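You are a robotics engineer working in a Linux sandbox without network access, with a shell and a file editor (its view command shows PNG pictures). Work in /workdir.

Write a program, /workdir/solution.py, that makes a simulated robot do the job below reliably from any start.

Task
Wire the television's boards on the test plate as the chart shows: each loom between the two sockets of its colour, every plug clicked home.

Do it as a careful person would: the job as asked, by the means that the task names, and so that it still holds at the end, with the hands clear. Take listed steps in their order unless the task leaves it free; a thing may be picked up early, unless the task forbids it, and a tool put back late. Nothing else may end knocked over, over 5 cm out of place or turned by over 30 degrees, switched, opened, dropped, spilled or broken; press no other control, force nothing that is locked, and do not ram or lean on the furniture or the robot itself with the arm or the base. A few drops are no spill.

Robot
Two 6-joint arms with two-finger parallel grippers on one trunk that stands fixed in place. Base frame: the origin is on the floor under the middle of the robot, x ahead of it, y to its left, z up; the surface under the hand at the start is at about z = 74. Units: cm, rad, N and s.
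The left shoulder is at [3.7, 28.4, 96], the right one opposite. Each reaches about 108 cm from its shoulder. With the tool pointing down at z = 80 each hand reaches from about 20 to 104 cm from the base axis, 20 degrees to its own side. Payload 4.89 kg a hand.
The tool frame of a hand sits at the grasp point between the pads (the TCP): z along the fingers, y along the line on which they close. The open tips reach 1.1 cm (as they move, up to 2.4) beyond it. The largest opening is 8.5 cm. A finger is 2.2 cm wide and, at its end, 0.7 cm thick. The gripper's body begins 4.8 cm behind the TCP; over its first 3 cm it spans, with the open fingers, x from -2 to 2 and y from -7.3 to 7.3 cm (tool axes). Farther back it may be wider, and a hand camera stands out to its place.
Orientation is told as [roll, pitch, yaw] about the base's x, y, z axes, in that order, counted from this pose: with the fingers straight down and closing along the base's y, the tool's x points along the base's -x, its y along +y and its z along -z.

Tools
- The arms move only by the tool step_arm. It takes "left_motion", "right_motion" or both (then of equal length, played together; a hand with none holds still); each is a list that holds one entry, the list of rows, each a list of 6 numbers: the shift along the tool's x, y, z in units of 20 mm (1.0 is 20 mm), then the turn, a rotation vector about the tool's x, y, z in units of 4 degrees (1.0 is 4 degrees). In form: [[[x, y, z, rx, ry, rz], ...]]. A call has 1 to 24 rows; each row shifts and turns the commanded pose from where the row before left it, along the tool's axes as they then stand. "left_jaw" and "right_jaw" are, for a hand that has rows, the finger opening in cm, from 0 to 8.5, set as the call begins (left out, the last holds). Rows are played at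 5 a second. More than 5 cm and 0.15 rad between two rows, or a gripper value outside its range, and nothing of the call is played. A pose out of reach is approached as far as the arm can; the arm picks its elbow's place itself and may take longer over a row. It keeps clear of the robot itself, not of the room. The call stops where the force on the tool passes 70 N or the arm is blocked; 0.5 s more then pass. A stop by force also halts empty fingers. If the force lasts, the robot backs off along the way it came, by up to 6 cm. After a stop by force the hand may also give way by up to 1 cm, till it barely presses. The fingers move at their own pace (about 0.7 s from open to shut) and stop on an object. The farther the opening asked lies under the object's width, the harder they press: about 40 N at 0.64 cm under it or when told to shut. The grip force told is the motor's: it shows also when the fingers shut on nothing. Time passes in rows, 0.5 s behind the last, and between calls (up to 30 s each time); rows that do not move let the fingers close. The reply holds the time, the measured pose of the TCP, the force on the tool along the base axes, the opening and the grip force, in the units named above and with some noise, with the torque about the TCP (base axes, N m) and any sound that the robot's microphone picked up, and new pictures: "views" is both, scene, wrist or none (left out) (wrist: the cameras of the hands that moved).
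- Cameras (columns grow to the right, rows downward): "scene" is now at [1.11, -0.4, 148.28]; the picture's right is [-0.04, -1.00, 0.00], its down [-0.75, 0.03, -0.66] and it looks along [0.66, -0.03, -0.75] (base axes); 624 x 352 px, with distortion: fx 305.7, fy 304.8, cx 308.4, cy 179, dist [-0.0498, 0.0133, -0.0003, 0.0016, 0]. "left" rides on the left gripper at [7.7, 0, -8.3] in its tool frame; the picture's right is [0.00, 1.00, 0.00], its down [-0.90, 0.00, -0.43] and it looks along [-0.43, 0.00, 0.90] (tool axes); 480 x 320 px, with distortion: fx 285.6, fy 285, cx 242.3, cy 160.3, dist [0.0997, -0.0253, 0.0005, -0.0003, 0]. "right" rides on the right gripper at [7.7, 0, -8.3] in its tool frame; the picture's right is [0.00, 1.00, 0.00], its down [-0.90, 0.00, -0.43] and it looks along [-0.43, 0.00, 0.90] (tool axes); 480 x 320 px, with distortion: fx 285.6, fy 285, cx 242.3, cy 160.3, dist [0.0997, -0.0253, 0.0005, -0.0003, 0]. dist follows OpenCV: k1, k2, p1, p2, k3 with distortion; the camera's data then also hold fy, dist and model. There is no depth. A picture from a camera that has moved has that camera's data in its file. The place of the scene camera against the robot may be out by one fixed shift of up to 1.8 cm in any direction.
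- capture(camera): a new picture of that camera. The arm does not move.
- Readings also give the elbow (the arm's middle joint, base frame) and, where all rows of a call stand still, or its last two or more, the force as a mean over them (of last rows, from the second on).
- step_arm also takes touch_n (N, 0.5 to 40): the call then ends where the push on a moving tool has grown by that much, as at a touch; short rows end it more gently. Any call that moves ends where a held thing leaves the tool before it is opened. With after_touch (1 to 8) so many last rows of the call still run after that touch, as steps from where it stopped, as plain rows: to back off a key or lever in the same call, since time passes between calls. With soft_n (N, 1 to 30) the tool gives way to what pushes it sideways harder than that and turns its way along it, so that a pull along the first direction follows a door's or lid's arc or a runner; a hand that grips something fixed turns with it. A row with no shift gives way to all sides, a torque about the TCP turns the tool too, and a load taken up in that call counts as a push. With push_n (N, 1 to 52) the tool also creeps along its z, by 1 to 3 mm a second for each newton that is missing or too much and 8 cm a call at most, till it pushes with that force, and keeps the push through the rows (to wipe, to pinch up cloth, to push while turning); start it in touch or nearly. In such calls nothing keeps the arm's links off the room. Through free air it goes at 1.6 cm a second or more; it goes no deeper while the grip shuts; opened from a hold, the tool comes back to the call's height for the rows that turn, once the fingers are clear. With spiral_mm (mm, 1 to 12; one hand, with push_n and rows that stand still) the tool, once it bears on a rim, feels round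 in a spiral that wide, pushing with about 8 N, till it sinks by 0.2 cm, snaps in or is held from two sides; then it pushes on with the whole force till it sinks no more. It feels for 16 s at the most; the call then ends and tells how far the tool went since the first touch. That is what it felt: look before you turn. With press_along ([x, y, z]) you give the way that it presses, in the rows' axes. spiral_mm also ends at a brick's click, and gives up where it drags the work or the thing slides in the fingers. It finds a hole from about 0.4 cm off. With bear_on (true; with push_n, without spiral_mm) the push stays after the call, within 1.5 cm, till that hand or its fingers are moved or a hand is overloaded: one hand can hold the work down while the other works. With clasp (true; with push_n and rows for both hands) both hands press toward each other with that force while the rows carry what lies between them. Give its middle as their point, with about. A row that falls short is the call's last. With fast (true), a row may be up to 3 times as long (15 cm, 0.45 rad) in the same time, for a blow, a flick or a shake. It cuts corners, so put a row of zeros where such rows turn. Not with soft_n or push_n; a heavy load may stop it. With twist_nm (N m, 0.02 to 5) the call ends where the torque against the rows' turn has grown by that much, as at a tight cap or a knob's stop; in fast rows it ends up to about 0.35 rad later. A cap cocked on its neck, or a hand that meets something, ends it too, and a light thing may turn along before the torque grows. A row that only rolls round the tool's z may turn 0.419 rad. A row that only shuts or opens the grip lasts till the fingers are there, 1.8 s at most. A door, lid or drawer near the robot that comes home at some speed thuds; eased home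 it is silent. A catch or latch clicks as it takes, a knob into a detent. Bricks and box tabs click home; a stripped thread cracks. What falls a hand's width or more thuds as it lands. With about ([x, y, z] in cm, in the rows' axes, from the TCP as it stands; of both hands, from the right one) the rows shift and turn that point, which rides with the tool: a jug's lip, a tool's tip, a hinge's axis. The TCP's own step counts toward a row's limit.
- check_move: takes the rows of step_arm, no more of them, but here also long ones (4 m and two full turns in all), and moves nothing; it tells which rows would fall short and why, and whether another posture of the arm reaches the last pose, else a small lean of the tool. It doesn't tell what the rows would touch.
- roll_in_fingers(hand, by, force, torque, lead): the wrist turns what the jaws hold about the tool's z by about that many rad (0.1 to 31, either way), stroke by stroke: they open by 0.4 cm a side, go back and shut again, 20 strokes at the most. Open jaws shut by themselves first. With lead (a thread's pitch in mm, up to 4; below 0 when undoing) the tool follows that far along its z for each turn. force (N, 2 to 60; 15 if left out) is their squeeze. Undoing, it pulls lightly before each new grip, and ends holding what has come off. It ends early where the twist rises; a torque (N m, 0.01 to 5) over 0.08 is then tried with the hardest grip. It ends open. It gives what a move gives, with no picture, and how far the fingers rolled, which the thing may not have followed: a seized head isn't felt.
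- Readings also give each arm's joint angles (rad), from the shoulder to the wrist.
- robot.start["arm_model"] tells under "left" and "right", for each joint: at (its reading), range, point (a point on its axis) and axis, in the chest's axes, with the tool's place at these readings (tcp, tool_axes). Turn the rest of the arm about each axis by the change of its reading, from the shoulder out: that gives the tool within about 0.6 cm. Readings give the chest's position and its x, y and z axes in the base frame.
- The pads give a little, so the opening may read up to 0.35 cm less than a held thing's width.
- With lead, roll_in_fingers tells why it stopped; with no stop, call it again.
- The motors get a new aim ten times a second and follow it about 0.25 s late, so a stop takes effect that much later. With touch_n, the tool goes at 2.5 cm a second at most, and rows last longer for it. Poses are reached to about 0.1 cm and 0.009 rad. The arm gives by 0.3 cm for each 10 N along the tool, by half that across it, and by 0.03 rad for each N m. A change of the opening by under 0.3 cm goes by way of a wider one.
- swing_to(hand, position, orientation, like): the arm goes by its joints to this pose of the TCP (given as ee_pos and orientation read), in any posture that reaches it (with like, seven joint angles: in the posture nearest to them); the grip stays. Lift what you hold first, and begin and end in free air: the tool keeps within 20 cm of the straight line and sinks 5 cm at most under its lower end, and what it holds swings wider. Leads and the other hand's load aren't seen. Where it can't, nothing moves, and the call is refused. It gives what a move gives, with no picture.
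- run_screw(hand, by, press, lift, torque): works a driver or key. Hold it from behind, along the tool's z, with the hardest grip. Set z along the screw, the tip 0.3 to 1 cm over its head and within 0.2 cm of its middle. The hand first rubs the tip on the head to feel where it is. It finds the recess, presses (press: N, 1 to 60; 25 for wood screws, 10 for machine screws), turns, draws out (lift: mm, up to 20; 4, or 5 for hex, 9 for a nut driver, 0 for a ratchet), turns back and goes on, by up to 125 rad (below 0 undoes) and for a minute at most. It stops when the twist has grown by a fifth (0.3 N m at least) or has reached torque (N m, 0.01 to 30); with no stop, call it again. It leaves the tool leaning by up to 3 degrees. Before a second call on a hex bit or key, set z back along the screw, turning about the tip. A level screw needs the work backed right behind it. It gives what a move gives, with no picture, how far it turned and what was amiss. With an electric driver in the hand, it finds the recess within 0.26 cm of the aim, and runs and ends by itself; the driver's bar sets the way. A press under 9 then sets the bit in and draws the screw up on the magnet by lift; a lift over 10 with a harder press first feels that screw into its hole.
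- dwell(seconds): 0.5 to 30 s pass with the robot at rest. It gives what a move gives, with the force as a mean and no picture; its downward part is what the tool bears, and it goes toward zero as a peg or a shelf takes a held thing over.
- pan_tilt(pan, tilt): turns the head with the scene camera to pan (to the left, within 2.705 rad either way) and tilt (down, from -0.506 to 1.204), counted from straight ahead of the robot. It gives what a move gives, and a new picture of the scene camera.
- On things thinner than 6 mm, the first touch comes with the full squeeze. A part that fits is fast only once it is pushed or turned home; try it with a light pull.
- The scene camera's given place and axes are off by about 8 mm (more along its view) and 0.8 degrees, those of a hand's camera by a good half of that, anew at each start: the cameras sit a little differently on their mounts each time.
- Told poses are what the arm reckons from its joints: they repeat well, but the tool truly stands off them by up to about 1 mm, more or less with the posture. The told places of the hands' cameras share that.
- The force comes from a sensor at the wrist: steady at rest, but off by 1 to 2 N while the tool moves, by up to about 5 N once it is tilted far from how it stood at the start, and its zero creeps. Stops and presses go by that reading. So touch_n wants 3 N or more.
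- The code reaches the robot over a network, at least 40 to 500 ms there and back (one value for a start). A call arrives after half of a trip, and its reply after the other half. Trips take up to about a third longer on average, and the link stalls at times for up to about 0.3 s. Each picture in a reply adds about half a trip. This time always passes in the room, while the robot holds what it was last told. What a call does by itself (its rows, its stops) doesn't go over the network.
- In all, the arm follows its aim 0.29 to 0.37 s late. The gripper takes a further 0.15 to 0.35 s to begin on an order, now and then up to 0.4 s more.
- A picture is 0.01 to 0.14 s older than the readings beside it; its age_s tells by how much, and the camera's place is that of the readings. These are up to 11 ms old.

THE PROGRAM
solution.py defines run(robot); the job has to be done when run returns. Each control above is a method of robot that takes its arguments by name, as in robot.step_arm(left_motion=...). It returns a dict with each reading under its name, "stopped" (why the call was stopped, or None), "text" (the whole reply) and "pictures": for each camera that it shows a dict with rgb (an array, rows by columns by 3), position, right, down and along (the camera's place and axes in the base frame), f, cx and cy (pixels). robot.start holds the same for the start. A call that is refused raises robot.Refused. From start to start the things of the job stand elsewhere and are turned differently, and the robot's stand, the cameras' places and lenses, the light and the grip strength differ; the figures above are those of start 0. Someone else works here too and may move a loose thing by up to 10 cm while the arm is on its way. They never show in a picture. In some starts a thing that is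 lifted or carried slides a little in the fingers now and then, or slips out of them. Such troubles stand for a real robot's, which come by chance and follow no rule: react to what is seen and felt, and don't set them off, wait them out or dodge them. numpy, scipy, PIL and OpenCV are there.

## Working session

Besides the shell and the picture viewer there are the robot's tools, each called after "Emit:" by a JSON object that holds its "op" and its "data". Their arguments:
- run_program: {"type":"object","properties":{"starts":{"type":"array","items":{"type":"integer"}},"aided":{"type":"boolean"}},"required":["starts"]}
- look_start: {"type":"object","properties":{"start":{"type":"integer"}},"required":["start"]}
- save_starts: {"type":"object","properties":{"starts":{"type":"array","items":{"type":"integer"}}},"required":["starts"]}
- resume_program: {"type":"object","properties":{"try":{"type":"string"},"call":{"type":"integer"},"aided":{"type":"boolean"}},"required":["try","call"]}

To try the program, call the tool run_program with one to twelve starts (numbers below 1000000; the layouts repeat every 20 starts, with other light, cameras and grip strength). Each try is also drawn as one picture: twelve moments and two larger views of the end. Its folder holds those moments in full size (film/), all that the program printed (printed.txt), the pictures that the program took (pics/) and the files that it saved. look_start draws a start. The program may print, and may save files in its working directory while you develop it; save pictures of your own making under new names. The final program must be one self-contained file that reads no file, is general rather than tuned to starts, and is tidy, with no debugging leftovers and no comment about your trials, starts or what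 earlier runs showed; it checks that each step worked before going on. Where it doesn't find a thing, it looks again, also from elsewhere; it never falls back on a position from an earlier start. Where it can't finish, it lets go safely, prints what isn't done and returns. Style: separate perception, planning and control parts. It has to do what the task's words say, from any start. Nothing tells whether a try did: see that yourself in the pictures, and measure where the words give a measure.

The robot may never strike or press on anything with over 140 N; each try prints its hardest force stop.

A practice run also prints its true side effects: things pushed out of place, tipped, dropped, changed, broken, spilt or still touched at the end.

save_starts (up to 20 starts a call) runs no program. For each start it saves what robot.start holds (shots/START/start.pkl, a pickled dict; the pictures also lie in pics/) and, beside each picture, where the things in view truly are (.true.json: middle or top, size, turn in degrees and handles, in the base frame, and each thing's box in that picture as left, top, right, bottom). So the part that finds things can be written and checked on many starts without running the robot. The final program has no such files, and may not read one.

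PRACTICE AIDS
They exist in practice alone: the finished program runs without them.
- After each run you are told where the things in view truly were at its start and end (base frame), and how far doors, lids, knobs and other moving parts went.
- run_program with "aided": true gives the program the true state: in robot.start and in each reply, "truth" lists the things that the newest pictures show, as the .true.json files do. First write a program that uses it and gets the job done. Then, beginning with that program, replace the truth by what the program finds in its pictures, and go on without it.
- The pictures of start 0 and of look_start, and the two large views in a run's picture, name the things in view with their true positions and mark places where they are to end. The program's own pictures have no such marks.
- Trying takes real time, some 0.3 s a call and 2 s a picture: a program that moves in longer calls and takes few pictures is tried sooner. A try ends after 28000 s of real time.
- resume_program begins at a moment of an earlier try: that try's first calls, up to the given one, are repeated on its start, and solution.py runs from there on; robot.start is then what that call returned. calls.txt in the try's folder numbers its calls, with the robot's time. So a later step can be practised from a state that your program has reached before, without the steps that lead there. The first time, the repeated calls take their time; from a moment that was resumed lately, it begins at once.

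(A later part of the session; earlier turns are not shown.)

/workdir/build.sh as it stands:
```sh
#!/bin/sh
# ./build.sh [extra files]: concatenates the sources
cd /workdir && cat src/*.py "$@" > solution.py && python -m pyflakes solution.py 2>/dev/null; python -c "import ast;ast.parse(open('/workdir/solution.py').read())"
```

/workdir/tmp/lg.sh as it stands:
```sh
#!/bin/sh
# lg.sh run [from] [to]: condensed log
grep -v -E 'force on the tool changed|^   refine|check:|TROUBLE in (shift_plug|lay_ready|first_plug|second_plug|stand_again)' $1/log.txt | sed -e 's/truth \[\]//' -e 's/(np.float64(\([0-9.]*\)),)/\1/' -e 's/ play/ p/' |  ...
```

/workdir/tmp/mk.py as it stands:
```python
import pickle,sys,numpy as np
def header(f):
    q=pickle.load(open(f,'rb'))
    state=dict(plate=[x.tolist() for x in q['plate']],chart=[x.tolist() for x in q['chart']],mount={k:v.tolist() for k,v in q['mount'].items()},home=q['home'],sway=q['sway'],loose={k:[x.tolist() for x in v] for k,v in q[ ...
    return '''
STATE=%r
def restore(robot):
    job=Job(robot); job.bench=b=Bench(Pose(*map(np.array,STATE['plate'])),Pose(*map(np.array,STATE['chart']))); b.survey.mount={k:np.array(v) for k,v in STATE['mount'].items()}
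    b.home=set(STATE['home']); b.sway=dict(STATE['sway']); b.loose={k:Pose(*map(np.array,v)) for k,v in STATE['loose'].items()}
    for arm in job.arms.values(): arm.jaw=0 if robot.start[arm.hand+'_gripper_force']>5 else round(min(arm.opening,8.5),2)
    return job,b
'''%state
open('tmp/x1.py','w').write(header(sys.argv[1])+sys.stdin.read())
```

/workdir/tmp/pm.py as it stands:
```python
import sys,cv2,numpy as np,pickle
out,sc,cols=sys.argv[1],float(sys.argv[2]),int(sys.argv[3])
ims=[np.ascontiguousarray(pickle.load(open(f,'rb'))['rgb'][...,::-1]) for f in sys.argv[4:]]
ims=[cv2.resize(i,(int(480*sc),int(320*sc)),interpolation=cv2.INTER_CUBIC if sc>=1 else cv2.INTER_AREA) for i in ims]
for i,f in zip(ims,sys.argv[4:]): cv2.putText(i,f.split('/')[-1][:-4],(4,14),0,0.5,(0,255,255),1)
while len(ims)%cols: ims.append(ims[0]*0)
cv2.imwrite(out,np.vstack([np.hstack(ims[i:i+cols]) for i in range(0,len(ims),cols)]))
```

```bash
cd /workdir; W=170 sh tmp/lg.sh runs/041_start38 1 130
```

```text
[0] find_bench
   plate [68.44 4.05 74.04] 0.15 chart [17.70 2.60 0] rms 0.27 [9, 3, 5, 5, 9, 4, 5, 5]
[20] first_plug blue
[23] lay_ready right blue [P([1.47 -27.85 0.50] a[0.24 0.97 0] n[0 0 1.00]) P([4.33 -28.42 0.50] a[0.02 1.00 0] n[0 0 1.00])] [-1.00 8.00]
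[24] look_closely right blue [72.85 -24.36 74.54]
   look_closely -> [P([4.47 -28.49 0.50] a[0 1.00 0] n[0 0 1.00]) [. .]]
[30] shift_plug P([7.00 -29.50 0.50] a[0 1.00 0] n[0 0 1.00]) 0.0
[32] close_on right P([4.47 -28.49 0.50] a[0 1.00 0] n[0 0 1.00]) G(slant0 at[-0.40 0 -2.75] p0.55 c0.32)
   opening 0.31 off [-0.09 -0.02 -0.08]
[39] look_closely right blue [69.98 -23.80 74.54]
   look_closely -> [P([1.61 -27.92 0.51] a[0.26 0.96 -0.10] n[0.03 0.10 0.99]) [. .]]
[45] shift_plug P([1.00 -29.50 0.50] a[0 1.00 0] n[0 0 1.00]) 0.0
[47] close_on right P([1.61 -27.92 0.51] a[0.26 0.96 -0.10] n[0.03 0.10 0.99]) G(slant50 at[0.44 0 -2.36] p0.35 c0.57)
   opening 0.31 off [-0.09 0.11 -0.26]
[54] first_plug blue
   plan_first P([0.84 -29.32 0.50] a[0.10 1.00 0] n[0 0 1.00]) twin [0 6.04 0.04] (-1.0, 8.0) swing 0 top 23
   plan_first P([0.89 -29.26 0.50] a[0.09 1.00 0] n[0 0 1.00]) twin [0 6.08 -0.10] (-1.0, 8.0) swing 0 top 23
[63] close_on right P([0.89 -29.26 0.50] a[0.09 1.00 0] n[0 0 1.00]) G(slant55 at[0.40 0 0.04] p0.65 c0.12)
   opening 2.81 off [-0.21 -0.15 -0.01]
[70] plug_in right blue 0 G(slant55 at[0.40 0 0.04] p0.65 c0.12)
   press (4,) True went [-0.09 0.03 -0.96] force [1.10 0.20 0.30] opening 2.81
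[76] second_plug blue
[76] look_closely right blue [72.43 11.56 76.89]
   look_closely -> [P([6.51 7.80 1.33] a[-0.70 0.54 -0.47] n[-0.39 0.27 0.88]) [. .]]
[83] stand_again blue P([6.51 7.80 1.33] a[-0.70 0.54 -0.47] n[-0.39 0.27 0.88]) P([5.00 -0.50 3.32] a[0 0 -1.00] n[-1.00 0 0]) P([-2.50 -5.50 3.32] a[0 0 -1.00] n[-1.00 
[83] shift_plug P([4.00 7.50 2.85] a[0 0 -1.00] n[-1.00 0 0]) ()
[90] close_on right P([6.51 7.80 1.33] a[-0.70 0.54 -0.47] n[-0.39 0.27 0.88]) G(slant50 at[-0.71 0.26 -5.56] p0.90 c0.31)
   opening 0.27 off [0.02 -0.03 -0.12]
   way_out 2 [-5.29 -1.94 1.47] tool z [0.60 0.22 -0.77]
[97] second_plug blue
[97] look_closely right blue [72.43 11.56 76.89]
   look_closely -> [P([3.68 7.28 2.06] a[-0.87 0.34 -0.35] n[-0.32 0.14 0.94]) [. .]]
[104] stand_again blue P([3.68 7.28 2.06] a[-0.87 0.34 -0.35] n[-0.32 0.14 0.94]) P([5.00 -0.50 3.32] a[0 0 -1.00] n[-1.00 0 0]) P([-2.50 -5.50 3.32] a[0 0 -1.00] n[-1.00
[104] shift_plug P([4.00 7.50 2.85] a[0 0 -1.00] n[-1.00 0 0]) ()
[114] close_on right P([3.68 7.28 2.06] a[-0.87 0.34 -0.35] n[-0.32 0.14 0.94]) G(slant50 at[-0.04 0.04 -5.56] p0.60 c0.46)
   TROUBLE in close_on the fingers shut to 0.00 cm on a width of 0.40 cm
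[117] let_go
   way_out 3 [0.03 5.08 6.60] tool z [-0.36 0.58 -0.73]
[119] second_plug blue
[119] look_closely right blue [72.11 11.33 76.10]
   look_closely -> [P([3.83 8.23 2.00] a[-0.90 0.41 -0.10] n[-0.08 0.06 0.99]) [. .]]
[126] stand_again blue P([3.83 8.23 2.00] a[-0.90 0.41 -0.10] n[-0.08 0.06 0.99]) P([5.00 -0.50 3.32] a[0 0 -1.00] n[-1.00 0 0]) P([-2.50 -5.50 3.32] a[0 0 -1.00] n[-1.00
[126] shift_plug P([4.00 7.50 2.85] a[0 0 -1.00] n[-1.00 0 0]) ()
[126] let_go
[126] second_plug blue
[126] look_closely right blue [72.25 12.29 76.04]
   look_closely -> [P([3.85 8.23 1.98] a[-0.90 0.41 -0.11] n[-0.09 0.06 0.99]) [. .]]
[133] stand_again blue P([3.85 8.23 1.98] a[-0.90 0.41 -0.11] n[-0.09 0.06 0.99]) P([5.00 -0.50 3.32] a[0 0 -1.00] n[-1.00 0 0]) P([-2.50 -5.50 3.32] a[0 0 -1.00] n[-1.00
[133] shift_plug P([4.00 7.50 2.85] a[0 0 -1.00] n[-1.00 0 0]) ()
[133] let_go
[133] second_plug blue
[133] look_closely right blue [72.27 12.29 76.02]
   look_closely -> [P([3.84 8.26 2.01] a[-0.91 0.41 -0.11] n[-0.09 0.07 0.99]) [. .]]
[140] stand_again blue P([3.84 8.26 2.01] a[-0.91 0.41 -0.11] n[-0.09 0.07 0.99]) P([5.00 -0.50 3.32] a[0 0 -1.00] n[-1.00 0 0]) P([-2.50 -5.50 3.32] a[0 0 -1.00] n[-1.00
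[140] shift_plug P([4.00 7.50 2.85] a[0 0 -1.00] n[-1.00 0 0]) ()
[140] let_go
[140] second_plug blue
[140] look_closely right blue [72.26 12.31 76.05]
   look_closely -> [P([3.87 8.25 1.97] a[-0.90 0.42 -0.11] n[-0.09 0.07 0.99]) [. .]]
[147] stand_again blue P([3.87 8.25 1.97] a[-0.90 0.42 -0.11] n[-0.09 0.07 0.99]) P([5.00 -0.50 3.32] a[0 0 -1.00] n[-1.00 0 0]) P([-2.50 -5.50 3.32] a[0 0 -1.00] n[-1.00
[147] shift_plug P([4.00 7.50 2.85] a[0 0 -1.00] n[-1.00 0 0]) ()
[155] let_go
[155] second_plug blue
[155] look_closely right blue [72.30 12.30 76.01]
   look_closely -> [P([3.87 8.22 1.97] a[-0.90 0.42 -0.12] n[0.10 -0.07 -0.99]) [. .]]
[163] stand_again blue P([3.87 8.22 1.97] a[-0.90 0.42 -0.12] n[0.10 -0.07 -0.99]) P([5.00 -0.50 3.32] a[0 0 -1.00] n[-1.00 0 0]) P([-2.50 -5.50 3.32] a[0 0 -1.00] n[-1.0
[163] shift_plug P([4.00 7.50 2.85] a[0 0 -1.00] n[-1.00 0 0]) ()
[171] let_go
[171] second_plug blue
[171] look_closely right blue [72.29 12.28 76.01]
   look_closely -> [P([3.83 8.24 1.99] a[-0.90 0.41 -0.11] n[-0.09 0.07 0.99]) [. .]]
[179] stand_again blue P([3.83 8.24 1.99] a[-0.90 0.41 -0.11] n[-0.09 0.07 0.99]) P([5.00 -0.50 3.32] a[0 0 -1.00] n[-1.00 0 0]) P([-2.50 -5.50 3.32] a[0 0 -1.00] n[-1.00
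[179] shift_plug P([4.00 7.50 2.85] a[0 0 -1.00] n[-1.00 0 0]) ()
[187] let_go
[187] first_plug green
   plan_first P([-3.33 -28.26 0.50] a[-0.70 0.71 0] n[0 0 1.00]) twin [0 -4.17 0.36] (-2.8, -6.5) swing 0 top 23
   plan_first P([-3.23 -28.27 0.50] a[-0.72 0.69 0] n[0 0 1.00]) twin [0 -4.10 0.46] (-2.8, -6.5) swing 0 top 23
[196] close_on right P([-3.23 -28.27 0.50] a[-0.72 0.69 0] n[0 0 1.00]) G(slant55 at[0.40 0 0.04] p0.65 c0.12)
   opening 1.48 off [0.12 0.08 0.13]
[203] plug_in right green 0 G(slant55 at[0.40 0 0.04] p0.65 c0.12)
   press (4,) True went [0.21 0.04 -1.55] force [1.00 1.20 0.20] opening 1.48
[209] second_plug green
[209] look_closely right green [71.18 -11.45 76.89]
   look_closely -> [P([6.85 -15.91 2.52] a[-0.70 -0.17 -0.69] n[0.62 0.34 -0.71]) [. .]]
[219] close_on right P([6.88 -15.89 2.51] a[-0.68 -0.16 -0.71] n[-0.63 -0.36 0.69]) G(slant55 at[0.60 0 -0.52] p0.65 c0.35)
   opening 1.52 off [0.07 -0.09 -0.04]
[223] plug_in right green 1 G(slant55 at[0.60 0 -0.52] p0.65 c0.35)
   press (4,) True went [-0.02 0.10 -1.15] force [2.60 0 0.30] opening 1.48
[229] first_plug orange
   plan_first P([13.33 -22.32 0.50] a[-0.49 0.87 0] n[0 0 1.00]) twin [0 -4.57 -0.03] (0, -8.8) None
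[232] lay_ready right orange [P([13.33 -22.32 0.50] a[-0.49 0.87 0] n[0 0 1.00]) P([9.36 -24.59 0.50] a[-0.48 0.88 0] n[0 0 1.00])] [0 -8.80]
[233] look_closely right orange [77.87 -20.52 74.54]
   look_closely -> [P([9.42 -24.71 0.50] a[-0.50 0.87 0] n[0 0 1.00]) [. .]]
[239] shift_plug P([7.88 -23.37 0.50] a[-0.26 0.97 0] n[0 0 1.00]) 0.0
[241] close_on right P([9.42 -24.71 0.50] a[-0.50 0.87 0] n[0 0 1.00]) G(slant0 at[-0.40 0 -2.75] p0.55 c0.32)
   opening 0.31 off [0.01 -0.06 -0.05]
[248] look_closely right orange [81.83 -18.24 74.54]
   look_closely -> [P([13.34 -22.22 0.50] a[-0.28 0.96 0] n[0 0 1.00]) [. .]]
[254] shift_plug P([13.00 -22.00 0.50] a[-0.26 0.97 0] n[0 0 1.00]) 0.0
[256] close_on right P([13.34 -22.22 0.50] a[-0.28 0.96 0] n[0 0 1.00]) G(slant0 at[-0.40 0 -2.75] p0.55 c0.32)
   opening 0.31 off [-0.02 -0.07 -0.07]
[263] first_plug orange
   plan_first P([12.79 -21.87 0.50] a[-0.24 0.97 0] n[0 0 1.00]) twin [0 -5.26 -0.14] (0, -8.8) swing 0 top 23
   plan_first P([12.87 -21.97 0.50] a[-0.25 0.97 0] n[0 0 1.00]) twin [0 -5.29 -0.14] (0, -8.8) swing 0 top 23
[272] close_on right P([12.87 -21.97 0.50] a[-0.25 0.97 0] n[0 0 1.00]) G(slant55 at[0.40 0 0.04] p0.65 c0.12)
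   opening 2.07 off [0.04 -0.08 0.02]
[279] plug_in right orange 0 G(slant55 at[0.40 0 0.04] p0.65 c0.12)
   press (4,) True went [-0.19 0.10 -1.02] force [1.20 0.10 0.50] opening 2.07
   way_out 3 [-2.27 -7.99 0.60] tool z [0.62 0 -0.79]
[285] second_plug orange
[285] look_closely right orange [73.01 -20.74 75.39]
   look_closely -> [P([4.81 -24.34 1.34] a[0.03 0 -1.00] n[1.00 -0.04 0.03]) [. .]]
[295] close_on right P([4.82 -24.33 1.34] a[0.08 0 -1.00] n[-1.00 0.02 -0.08]) G(slant62 at[0.25 0 0.01] p0.65 c0.06)
   opening 2.11 off [0.01 0.03 0.01]
[299] plug_in right orange 1 G(slant62 at[0.25 0 0.01] p0.65 c0.06)
   press (4,) True went [-0.03 0.07 -1.02] force [-1.50 -0.40 1.00] opening 2.07
   way_out 2 [-5.31 -0.03 2.41] tool z [0.50 0 -0.86]
[305] first_plug yellow
   plan_first P([5.57 25.56 0.50] a[0.54 -0.84 0] n[0 0 1.00]) twin [0 4.53 -1.14] (0, 8.5) swing 0 top 23
   plan_first P([5.51 25.60 0.50] a[0.53 -0.85 0] n[0 0 1.00]) twin [0 4.52 -1.08] (0, 8.5) swing 0 top 23
[315] close_on left P([5.51 25.60 0.50] a[0.53 -0.85 0] n[0 0 1.00]) G(slant55 at[0.40 0 0.04] p0.50 c0.17)
   opening 1.79 off [-0.04 -0.01 -0.01]
[322] plug_in left yellow 0 G(slant55 at[0.40 0 0.04] p0.50 c0.17)
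   press (4,) True went [-0.06 -0.13 -1.39] force [-0.70 1.90 1.50] opening 1.79
[328] second_plug yellow
[328] look_closely left yellow [77.79 26.57 75.39]
   look_closely -> [P([10.01 23.12 1.24] a[0.03 0 -1.00] n[1.00 -0.06 0.03]) [. .]]
[338] close_on left P([10.01 23.11 1.24] a[0.05 0 -1.00] n[-1.00 0.06 -0.05]) G(slant62 at[0.25 0 0.01] p0.65 c0.06)
   opening 1.79 off [0.06 0.01 -0.03]
[342] plug_in left yellow 1 G(slant62 at[0.25 0 0.01] p0.65 c0.06)
```

View /workdir/runs/041_start38/film.png

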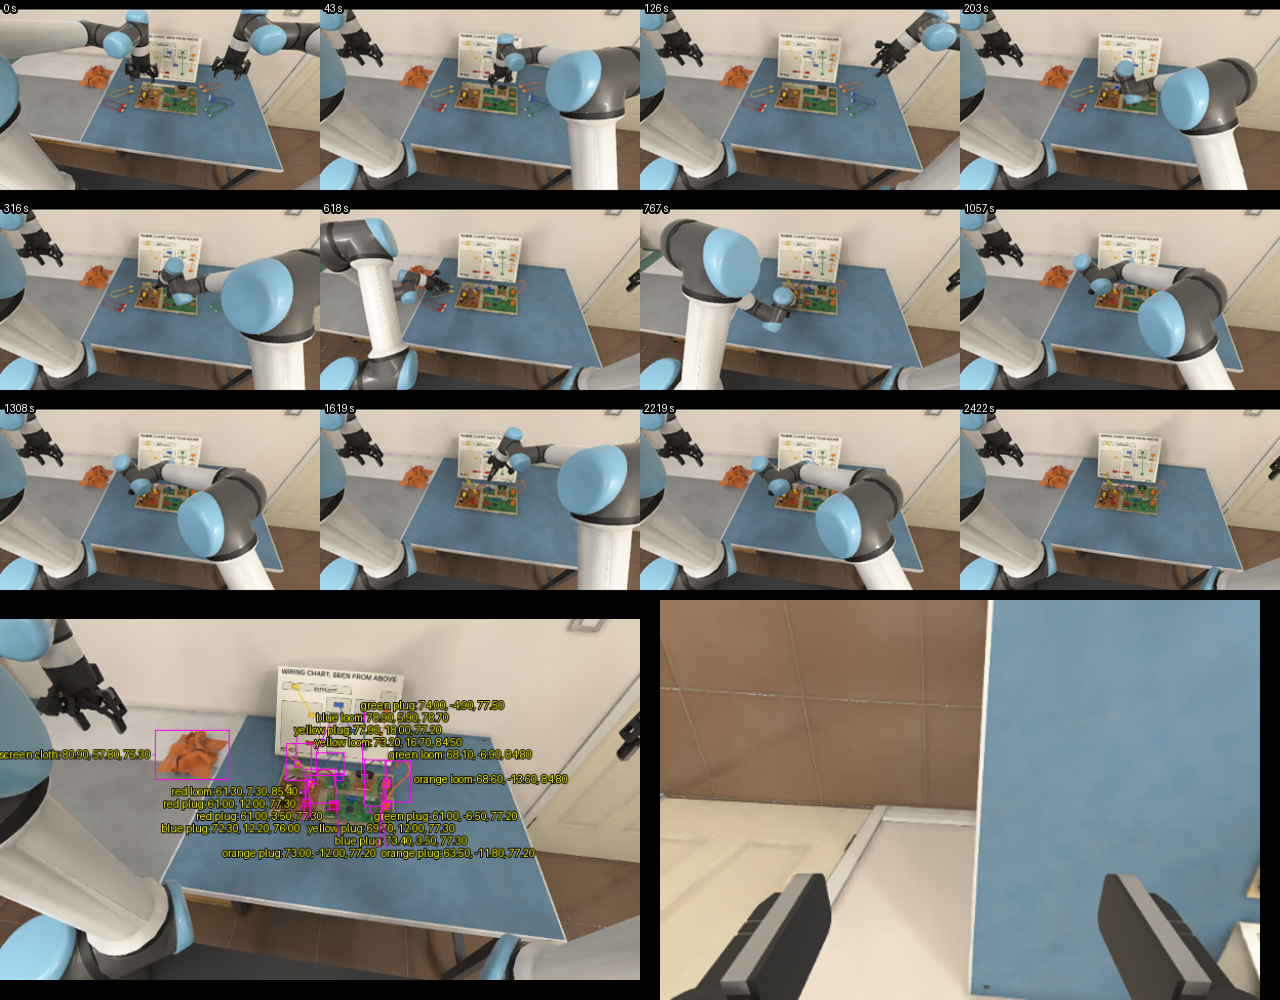

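```bash
cd /workdir && ls runs/041_start38/*.pkl | sed 's|.*/||' | head -50 | tr '\n' ' '; grep -n -E 'heard|height|missing' runs/041_start38/log.txt | head -20; python3 tmp/pm.py tmp/m.png 1.0 3 runs/041_start38/p07[0-9]*.pkl runs/041_start38/p08[0-3]*.pkl runs/041_start38/p10[0-3]*.pkl
```

```text
p003_find_bench.pkl p005_find_bench.pkl p007_find_bench.pkl p009_find_bench.pkl p011_find_bench.pkl p014_find_bench.pkl p016_find_bench.pkl p018_find_bench.pkl p020_find_bench.pkl p023_look_over.pkl p027_b_look_closely.pkl p030_b_look_closely.pkl p042_b_look_closely.pkl p045_b_look_closely.pkl p057_look_over.pkl p061_b_first_plug.pkl p072_b_plug_in.pkl p079_b_look_closely.pkl p082_b_look_closely.pkl p1000_b_look_closely.pkl p1004_b_look_closely.pkl p1007_b_look_closely.pkl p100_b_look_closely.pkl p1011_b_look_closely.pkl p1015_b_look_closely.pkl p1018_b_look_closely.pkl p1022_b_look_closely.pkl p1026_b_look_closely.pkl p1029_b_look_closely.pkl p1033_b_look_closely.pkl p1037_b_look_closely.pkl p103_b_look_closely.pkl p1040_b_look_closely.pkl p1044_b_look_closely.pkl p1048_b_look_closely.pkl p1051_b_look_closely.pkl p1055_b_look_closely.pkl p1059_b_look_closely.pkl p1062_b_look_closely.pkl p1066_b_look_closely.pkl p1070_b_look_closely.pkl p1073_b_look_closely.pkl p1077_b_look_closely.pkl p1081_b_look_closely.pkl p1084_b_look_closely.pkl p1088_b_look_closely.pkl p1092_b_look_closely.pkl p1095_b_look_closely.pkl p1099_b_look_closely.pkl p1103_b_look_closely.pkl 
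```

View /workdir/tmp/m.png

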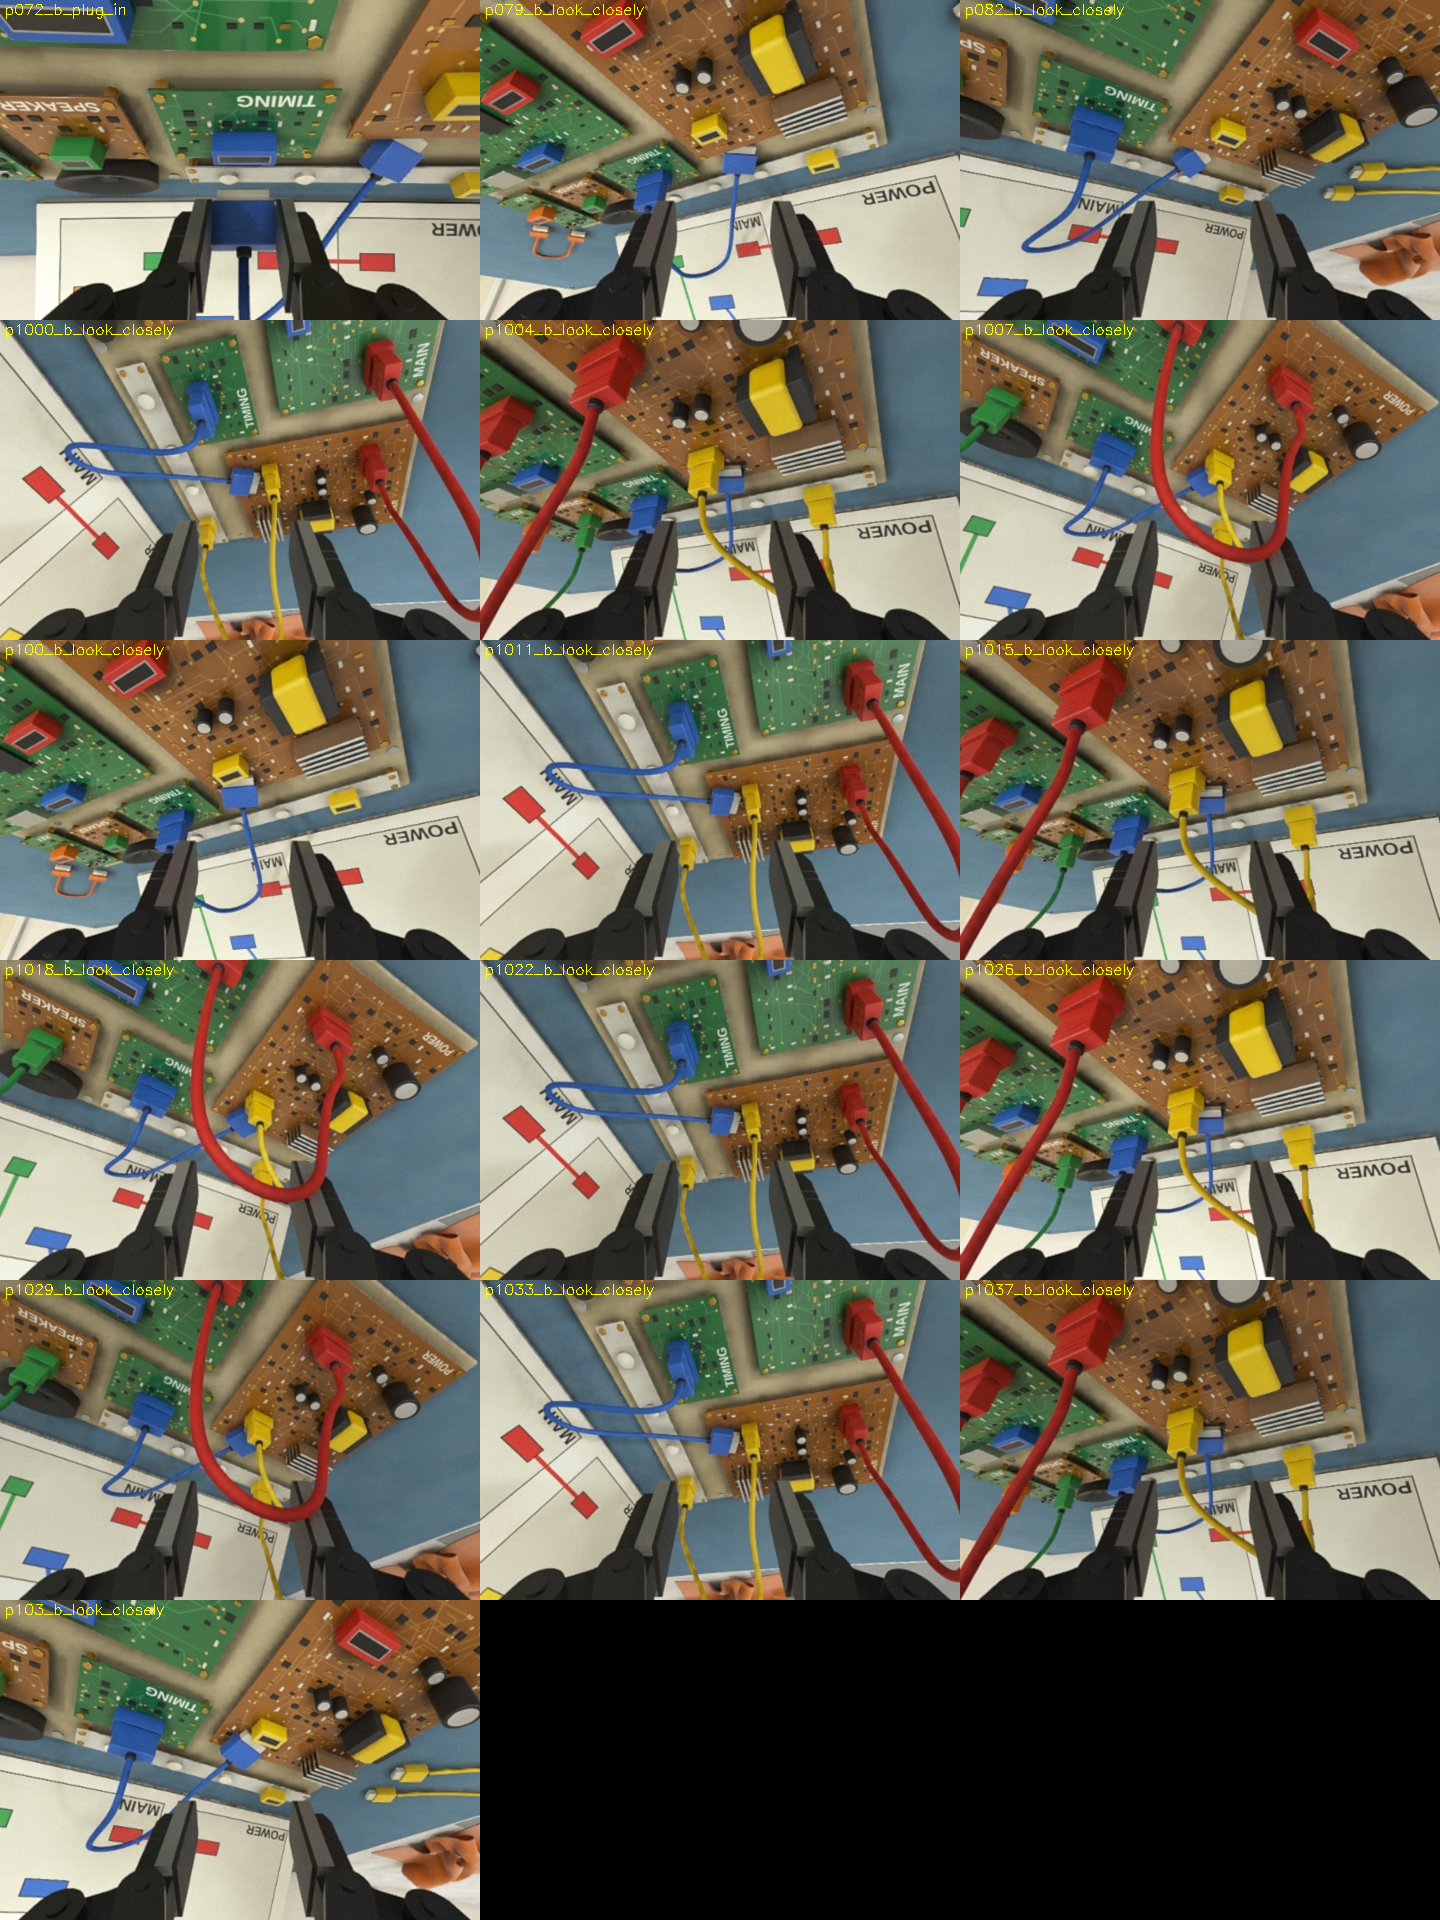

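```bash
cd /workdir && for s in 35 36 37; do echo == $s; W=150 sh tmp/lg.sh runs/041_start$s | grep -E 'look_closely ->|close_on|TROUBLE|press|shift_plug|first_plug|height|missing' | sed -E 's/ n\[[^]]*\]//' | awk '/first_plug orange/{exit} {print}'; done
```

```text
== 35
[20] first_plug blue
[29] close_on right P([-1.67 -25.25 0.50] a[0.33 0.95 0]) G(slant55 at[0.48 0 -0.60] p0.65 c0.34)
   press (4,) True went [-0.22 -0.08 -1.02] force [2.00 -0.80 2.10] opening 2.80
   look_closely -> [P([4.84 7.77 2.87] a[-0.22 -0.02 -0.97]) [. .]]
[52] close_on right P([4.91 7.83 2.81] a[-0.19 0.01 -0.98]) G(slant62 at[0.25 0 0.01] p0.65 c0.06)
   press (4,) True went [-0.04 0.06 -1.03] force [0.70 -1.20 3.10] opening 2.80
[62] first_plug green
[71] close_on right P([-17.21 -14.76 0.50] a[0.03 1.00 0]) G(slant55 at[0.40 0 0.04] p0.65 c0.12)
   press (4,) True went [-0.13 0.06 -0.83] force [-1.70 -2.40 3.00] opening 1.52
   look_closely -> [P([2.58 -15.92 2.59] a[-0.65 0.07 -0.76]) [. .]]
[94] close_on right P([2.59 -15.93 2.58] a[-0.66 0.07 -0.75]) G(slant70 at[0.60 0 0.21] p0.65 c0.20)
   TROUBLE in close_on the fingers shut to 0.00 cm on a width of 1.50 cm
   look_closely -> [P([2.00 -19.76 0.90] a[-0.77 -0.38 -0.51]) [. .]]
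[109] close_on right P([1.98 -19.76 0.91] a[-0.76 -0.38 -0.52]) G(slant48 at[0.60 0 -0.54] p0.65 c0.45)
   TROUBLE in close_on the fingers shut to 0.00 cm on a width of 1.50 cm
   look_closely -> [P([0.81 -20.88 0.69] a[-0.78 -0.45 -0.44]) [. .]]
[124] close_on right P([0.82 -20.86 0.68] a[-0.77 -0.45 -0.44]) G(slant48 at[0.60 0 -0.04] p0.65 c0.36)
   TROUBLE in close_on the fingers shut to 1.04 cm on a width of 1.50 cm
   look_closely -> [P([-0.20 -20.29 0.73] a[-0.84 -0.36 -0.41]) [. .]]
[139] close_on right P([-0.23 -20.30 0.74] a[-0.84 -0.36 -0.42]) G(slant55 at[0.40 0 -0.66] p0.65 c0.34)
   press (4,) True went [0.12 0.03 -1.30] force [1.20 -1.10 2.50] opening 1.52
== 36
[20] first_plug blue
[29] close_on right P([-1.04 -22.27 0.50] a[0 1.00 0]) G(slant55 at[0.48 0 -0.60] p0.65 c0.34)
   press (4,) True went [-0.05 -0.07 -1.08] force [-1.70 -0.40 3.70] opening 2.81
   look_closely -> [P([4.73 7.81 2.77] a[-0.19 0.01 -0.98]) [. .]]
[52] close_on right P([4.76 7.80 2.72] a[-0.15 0.01 -0.99]) G(slant62 at[0.25 0 0.01] p0.65 c0.06)
   press (4,) True went [0.07 0.03 -0.94] force [-1.20 -0.70 3.70] opening 2.81
[62] first_plug green
[71] close_on right P([-6.80 -23.86 0.50] a[-0.32 0.95 0]) G(slant55 at[0.40 0 0.04] p0.65 c0.12)
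   press (4,) True went [-0.20 0.05 -0.93] force [0.20 0.40 3.80] opening 1.47
   look_closely -> [P([3.30 -16.45 3.34] a[-0.34 0.01 -0.94]) [. .]]
[94] close_on right P([3.29 -16.45 3.35] a[-0.34 0.01 -0.94]) G(slant62 at[0.25 0 0.01] p0.65 c0.06)
   press (4,) True went [-0.03 0.06 -1.00] force [0.90 0.50 3.50] opening 1.52
== 37
[20] first_plug blue
[29] close_on right P([-0.99 -25.45 0.50] a[-0.23 0.97 0]) G(slant55 at[0.48 0 -0.60] p0.65 c0.34)
   press (4,) False went [-0.53 -0.20 -1.15] force [-0.50 1.60 12.50] opening 2.80
   press (6,) False went [0.18 0.05 -0.59] force [-3.30 3.20 12.10] opening 2.80
   height blue [5.00 -0.50] 0.40 0.55
   press (6,) True went [-0.25 0.11 -0.76] force [-1.40 -1.40 6.60] opening 2.80
   look_closely -> [P([4.61 7.92 2.79] a[-0.26 0.01 -0.97]) [. .]]
[62] close_on right P([4.62 7.92 2.77] a[-0.24 0.01 -0.97]) G(slant62 at[0.25 0 0.01] p0.65 c0.06)
   press (4,) True went [-0.01 0.04 -1.06] force [0.30 -0.60 6.40] opening 2.80
[72] first_plug green
[81] close_on right P([-16.74 -21.92 0.50] a[-0.59 0.81 0]) G(slant55 at[0.40 0 0.04] p0.65 c0.12)
   press (4,) True went [-0.16 0.03 -1.05] force [-1.10 -0.70 6.20] opening 1.48
   look_closely -> [P([3.98 -16.11 3.75] a[-0.63 -0.07 -0.78]) [. .]]
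[104] close_on right P([3.99 -16.11 3.75] a[-0.63 -0.07 -0.78]) G(slant62 at[0.25 0 0.01] p0.65 c0.06)
   TROUBLE in close_on the fingers shut to 0.31 cm on a width of 1.50 cm
   look_closely -> [P([0.40 -16.49 1.71] a[-0.73 0.03 -0.68]) [. .]]
[119] close_on right P([0.40 -16.47 1.72] a[-0.73 0.02 -0.68]) G(slant55 at[0.60 0 -0.27] p0.65 c0.29)
   press (4,) True went [-0.20 -0.02 -1.54] force [0.40 -1.10 5.80] opening 1.48
```

```bash
cd /workdir && grep -n -E 'refine|heard|height|missing|press|inspect' runs/041_start38/log.txt | sed -E 's/truth \[\]//' | head -44 | cut -c1-170
```

```text
6:   refine 0.69 by [0 0 0] [0 0 0] P([1.64 -27.96 0.55] a[0.27 0.96 -0.10] n[0 -0.11 -0.99]) 
7:   refine 0.69 by [0 0 0] [0 0 -45.00] P([1.64 -27.96 0.55] a[0.27 0.96 -0.10] n[0 -0.11 -0.99]) 
8:   refine 0.50 by [0.10 -0.03 -0.08] [14.00 -10 -8.00] P([1.52 -28.01 0.52] a[0.43 0.84 -0.33] n[-0.90 0.39 -0.20]) 
9:   refine 0.68 by [0 0 0] [0 0 45.00] P([1.64 -27.96 0.55] a[0.27 0.96 -0.10] n[-0.01 0.11 0.99]) 
10:   refine 0.58 by [0 0 0] [0 0 0] P([4.51 -28.48 0.43] a[0.02 1.00 -0.04] n[0 -0.04 -1.00]) 
11:   refine 0.52 by [-0.16 -0.46 0] [-3.00 -2.00 -16.00] P([4.95 -28.50 0.22] a[-0.01 1.00 0.02] n[-0.49 0.02 -0.87]) 
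12:   refine 0.46 by [0.18 -0.18 -0.15] [6.00 -1.00 37.00] P([4.33 -28.63 0.26] a[0 0.99 -0.13] n[-0.79 0.08 0.61]) 
13:   refine 0.57 by [0.02 -0.01 0] [0 0 45.00] P([4.49 -28.48 0.44] a[0.01 1.00 -0.04] n[0 0.04 1.00]) 
19:   refine 0.69 by [0 0 0] [0 0 0] P([1.61 -27.92 0.51] a[0.26 0.96 -0.10] n[0.03 0.10 0.99]) 
20:   refine 0.69 by [0 0 0] [0 0 -45.00] P([1.61 -27.92 0.51] a[0.26 0.96 -0.11] n[0.03 0.10 0.99]) 
21:   refine 0.50 by [-0.03 0.07 -0.11] [-12.00 9.00 -21.00] P([1.55 -28.03 0.46] a[0.43 0.86 -0.27] n[0.87 -0.31 0.37]) 
22:   refine 0.69 by [0 0 0] [0 0 45.00] P([1.61 -27.92 0.51] a[0.26 0.96 -0.11] n[-0.03 -0.10 -0.99]) 
23:   refine 0.49 by [0.01 0.02 0.01] [0 0 0] P([5.85 -28.94 1.16] a[0.41 0.90 -0.11] n[0.72 -0.25 0.65]) 
24:   refine 0.48 by [0.04 0.01 0.02] [-1.00 2.00 -44.00] P([5.87 -28.94 1.16] a[0.44 0.89 -0.12] n[0.71 -0.27 0.65]) 
25:   refine 0.45 by [0.28 -0.22 0.33] [-8.00 -10 44.00] P([6.28 -28.79 1.07] a[0.24 0.97 0.02] n[-0.05 0.03 -1.00]) 
26:   refine 0.46 by [-0.09 -0.06 0.18] [-2.00 1.00 -1.00] P([5.97 -28.79 1.24] a[0.37 0.92 -0.12] n[-0.10 -0.09 -0.99]) 
27:   refine 0.45 by [-0.01 -0.01 0] [0 0 0] P([0.45 -27.42 1.28] a[0.38 0.90 -0.23] n[-0.86 0.25 -0.44]) 
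28:   refine 0.41 by [-0.70 0.24 0.01] [-4.00 -8.00 5.00] P([1.13 -27.69 1.30] a[0.51 0.83 -0.22] n[-0.75 0.56 0.36]) 
29:   refine 0.45 by [0.02 0.11 0.12] [1.00 2.00 31.00] P([0.57 -27.33 1.33] a[0.35 0.91 -0.21] n[0.16 0.16 0.97]) 
30:   refine 0.45 by [0.09 0.06 0.12] [2.00 2.00 -13.00] P([0.57 -27.32 1.33] a[0.36 0.91 -0.19] n[0.15 0.15 0.98]) 
37:   refine 0.72 by [0 0.04 0.06] [1.00 0 0] P([0.89 -29.26 0.50] a[0.09 1.00 0] n[0 0 1.00]) 
38:   refine 0.76 by [0 0.09 0] [1.00 0 0] P([6.94 -29.89 0.50] a[0.29 0.96 0] n[0 0 1.00]) 
44:   refine 0.66 by [0 -0.01 0.03] [1.00 0 0] P([4.94 -0.54 5.71] a[0 -0.01 -1.00] n[-1.00 0 0]) 
45:   press (4,) True went [-0.09 0.03 -0.96] force [1.10 0.20 0.30] opening 2.81
48:   refine 0.61 by [0 0 0] [0 0 0] P([6.51 7.80 1.33] a[-0.70 0.54 -0.47] n[-0.39 0.27 0.88]) 
49:   refine 0.58 by [0.19 -0.10 0.02] [0 4.00 -13.00] P([6.45 7.92 1.50] a[-0.70 0.58 -0.42] n[0.03 0.61 0.79]) 
50:   refine 0.53 by [0.41 0.39 -0.11] [-7.00 7.00 -6.00] P([6.98 7.96 1.05] a[-0.57 0.60 -0.56] n[0.63 0.76 0.18]) 
51:   refine 0.55 by [0.01 0 0] [0 0 45.00] P([6.51 7.80 1.32] a[-0.70 0.54 -0.47] n[0.39 -0.26 -0.88]) 
66:   refine 0.62 by [0 0 0] [0 0 0] P([3.68 7.28 2.06] a[-0.87 0.34 -0.35] n[-0.32 0.14 0.94]) 
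67:   refine 0.62 by [0 0 0] [0 0 -45.00] P([3.68 7.28 2.06] a[-0.87 0.34 -0.35] n[-0.32 0.14 0.94]) 
68:   refine 0.49 by [0.23 0.32 -0.40] [-6.00 4.00 7.00] P([4.22 7.31 1.89] a[-0.81 0.39 -0.45] n[0.47 0.88 -0.10]) 
69:   refine 0.56 by [0.04 0.03 -0.22] [-2.00 1.00 7.00] P([3.90 7.20 2.09] a[-0.87 0.33 -0.37] n[0.49 0.46 -0.74]) 
70:   refine 0.51 by [0 0.02 -0.02] [1.00 1.00 -1.00] P([5.06 6.79 1.33] a[-0.54 0.21 -0.82] n[0.09 -0.95 -0.30]) 
71:   refine 0.50 by [0.04 0.06 0.04] [1.00 1.00 -46.00] P([4.99 6.81 1.31] a[-0.54 0.20 -0.82] n[0.11 -0.95 -0.30]) 
72:   refine 0.45 by [0.04 -0.03 0.17] [1.00 0 -17.00] P([4.95 6.80 1.18] a[-0.55 0.20 -0.81] n[-0.77 -0.49 0.40]) 
73:   refine 0.49 by [0.55 -0.37 0.30] [4.00 7.00 6.00] P([4.35 6.84 1.44] a[-0.67 0.23 -0.71] n[-0.50 0.57 0.65]) 
95:   refine 0.63 by [0 0 0] [0 0 0] P([3.83 8.23 2.00] a[-0.90 0.41 -0.10] n[-0.08 0.06 0.99]) 
96:   refine 0.63 by [0 0 0.01] [0 0 -45.00] P([3.83 8.23 2.00] a[-0.90 0.41 -0.10] n[-0.08 0.06 0.99]) 
97:   refine 0.45 by [0.07 0.15 -0.10] [-8.00 5.00 -14.00] P([3.97 8.25 1.86] a[-0.84 0.50 -0.24] n[0.45 0.86 0.23]) 
98:   refine 0.48 by [0.14 0.21 -0.10] [-4.00 3.00 23.00] P([3.92 8.13 1.77] a[-0.90 0.39 -0.19] n[0.30 0.25 -0.92]) 
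99:   refine 0.53 by [0 0 0.05] [0 0 0] P([5.03 8.63 1.27] a[-0.61 0.66 -0.44] n[-0.64 -0.73 -0.22]) 
100:   refine 0.42 by [0.16 -0.07 0.02] [1.00 8.00 5.00] P([4.91 8.50 1.30] a[-0.72 0.58 -0.38] n[-0.67 -0.45 0.59]) 
101:   refine 0.49 by [0.50 -0.35 0.11] [11.00 14.00 8.00] P([4.54 8.49 1.61] a[-0.81 0.54 -0.23] n[-0.21 0.11 0.97]) 
102:   refine 0.48 by [0.02 -0.06 0.10] [5.00 1.00 3.00] P([4.95 8.65 1.29] a[-0.68 0.63 -0.37] n[0.18 0.63 0.75]) 
```

```bash
cd /workdir && cat tmp/rec.sh; cat tmp/drop2.sh; sed -n '/first_plug green/,/first_plug orange/p' runs/041_start38/log.txt | grep -v 'refine 0.[345]' | cut -c1-200 | head -30; sed -n '/\] inspect/,+3p' runs/041_start38/log.txt | head
```

```text
#!/bin/sh
# rec.sh run colour: go on wiring from the last picture of a run
python3 tmp/mk.py $(ls runs/$1/p*.pkl | tail -1) <<E
def _run(robot):
    job,b=restore(robot); c='$2'
    $3
    job.wire(c)
    log('END',b.empty(c),tell(c))
E
./build.sh dev.py tmp/x1.py; tail -1 runs/$1/calls.txt
#!/bin/sh
# drop2.sh colour fraction: drop the second plug on its way, then look
c=$1; f=$2; l=$(echo $c | cut -c1)
python3 tmp/mk.py runs/021_start0/p*_${l}_second_plug.pkl <<E
def _run(robot):
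    job,b=restore(robot); c='$c'; arm=job.worker[c]; seat=b.seat(c,1); room=b.room(c)
    plug=faces(b.loose[c],seat)[0]; grasp=Grasp(plug.inverse()@arm.aim,PLUG_WIDTH[c],0.65,0)
    poses=along([arm.aim]+[p@grasp.hold for p in fetch_route(room,plug,seat,grasp)],1.2,0.08)
    n=max(2,int(len(poses)*$f)); arm.play(poses[1:n]); log('drop at',show(arm.aim@grasp.hold.inverse()))
    arm.set_jaw(grasp.jaw); job.withdraw(arm,grasp.jaw)
    SPY.tag='dropped'
    centre=np.append(b.seat(c,0).p[:2],TABLE_Z+4)
    views=list(job.views_from(arm,[camera_pose(centre,35,tool_axes(yaw,3)) for yaw in (-75,-25,25,75)],WIDE_OPEN))
    log(tell(c))
    fits=job.loose_plugs(c,views,centre,20); log([(show(p),round(s,2)) for p,s in fits[:2]])
    if fits:
        for a in job.arms.values(): log(a.hand,show(job.plan_second(a,c,fits[0][0],seat)))
E
./build.sh dev.py tmp/x1.py
[187] first_plug green
   plan_first P([-3.33 -28.26 0.50] a[-0.70 0.71 0] n[0 0 1.00]) twin [0 -4.17 0.36] (-2.8, -6.5) swing 0 top 23
   refine 0.73 by [0 0.06 -0.08] [1.00 0 0] P([-3.23 -28.27 0.50] a[-0.72 0.69 0] n[0 0 1.00]) truth []
   refine 0.71 by [0 0.13 -0.06] [0 0 0] P([-6.41 -30.90 0.50] a[-0.67 0.74 0] n[0 0 1.00]) truth []
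   plan_first P([-3.23 -28.27 0.50] a[-0.72 0.69 0] n[0 0 1.00]) twin [0 -4.10 0.46] (-2.8, -6.5) swing 0 top 23
[196] close_on right P([-3.23 -28.27 0.50] a[-0.72 0.69 0] n[0 0 1.00]) G(slant55 at[0.40 0 0.04] play0.65 c0.12)
   opening 1.48 off [0.12 0.08 0.13]
[203] plug_in right green 0 G(slant55 at[0.40 0 0.04] play0.65 c0.12)
   refine 0.61 by [0 0.01 0.32] [0 0 0] P([5.65 -8.99 5.69] a[0 0 -1.00] n[-1.00 0 0]) truth []
   press (4,) True went [0.21 0.04 -1.55] force [1.00 1.20 0.20] opening 1.48
[209] second_plug green
[209] look_closely right green [71.18 -11.45 76.89]
   refine 0.63 by [0 0 0] [0 0 0] P([6.85 -15.91 2.52] a[-0.70 -0.17 -0.69] n[0.62 0.34 -0.71]) truth []
   refine 0.61 by [0.10 -0.20 -0.07] [6.00 1.00 20] P([7.05 -15.92 2.41] a[-0.63 -0.17 -0.76] n[0.13 -0.99 0.11]) truth []
   refine 0.61 by [-0.06 -0.21 -0.07] [6.00 -1.00 -25.00] P([7.05 -15.92 2.41] a[-0.63 -0.17 -0.76] n[0.13 -0.98 0.11]) truth []
   look_closely -> [P([6.85 -15.91 2.52] a[-0.70 -0.17 -0.69] n[0.62 0.34 -0.71]) [. .]]
   refine 0.65 by [0.03 0 -0.02] [0 2.00 -1.00] P([6.88 -15.89 2.51] a[-0.68 -0.16 -0.71] n[0.63 0.36 -0.69]) truth []
[219] close_on right P([6.88 -15.89 2.51] a[-0.68 -0.16 -0.71] n[-0.63 -0.36 0.69]) G(slant55 at[0.60 0 -0.52] play0.65 c0.35)
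   opening 1.52 off [0.07 -0.09 -0.04]
[223] plug_in right green 1 G(slant55 at[0.60 0 -0.52] play0.65 c0.35)
   refine 0.67 by [0 0.03 -0.01] [-1.00 0 0] P([-7.43 -10.48 5.85] a[0 0.02 -1.00] n[-1.00 0 0]) truth []
   press (4,) True went [-0.02 0.10 -1.15] force [2.60 0 0.30] opening 1.48
[229] first_plug orange
```

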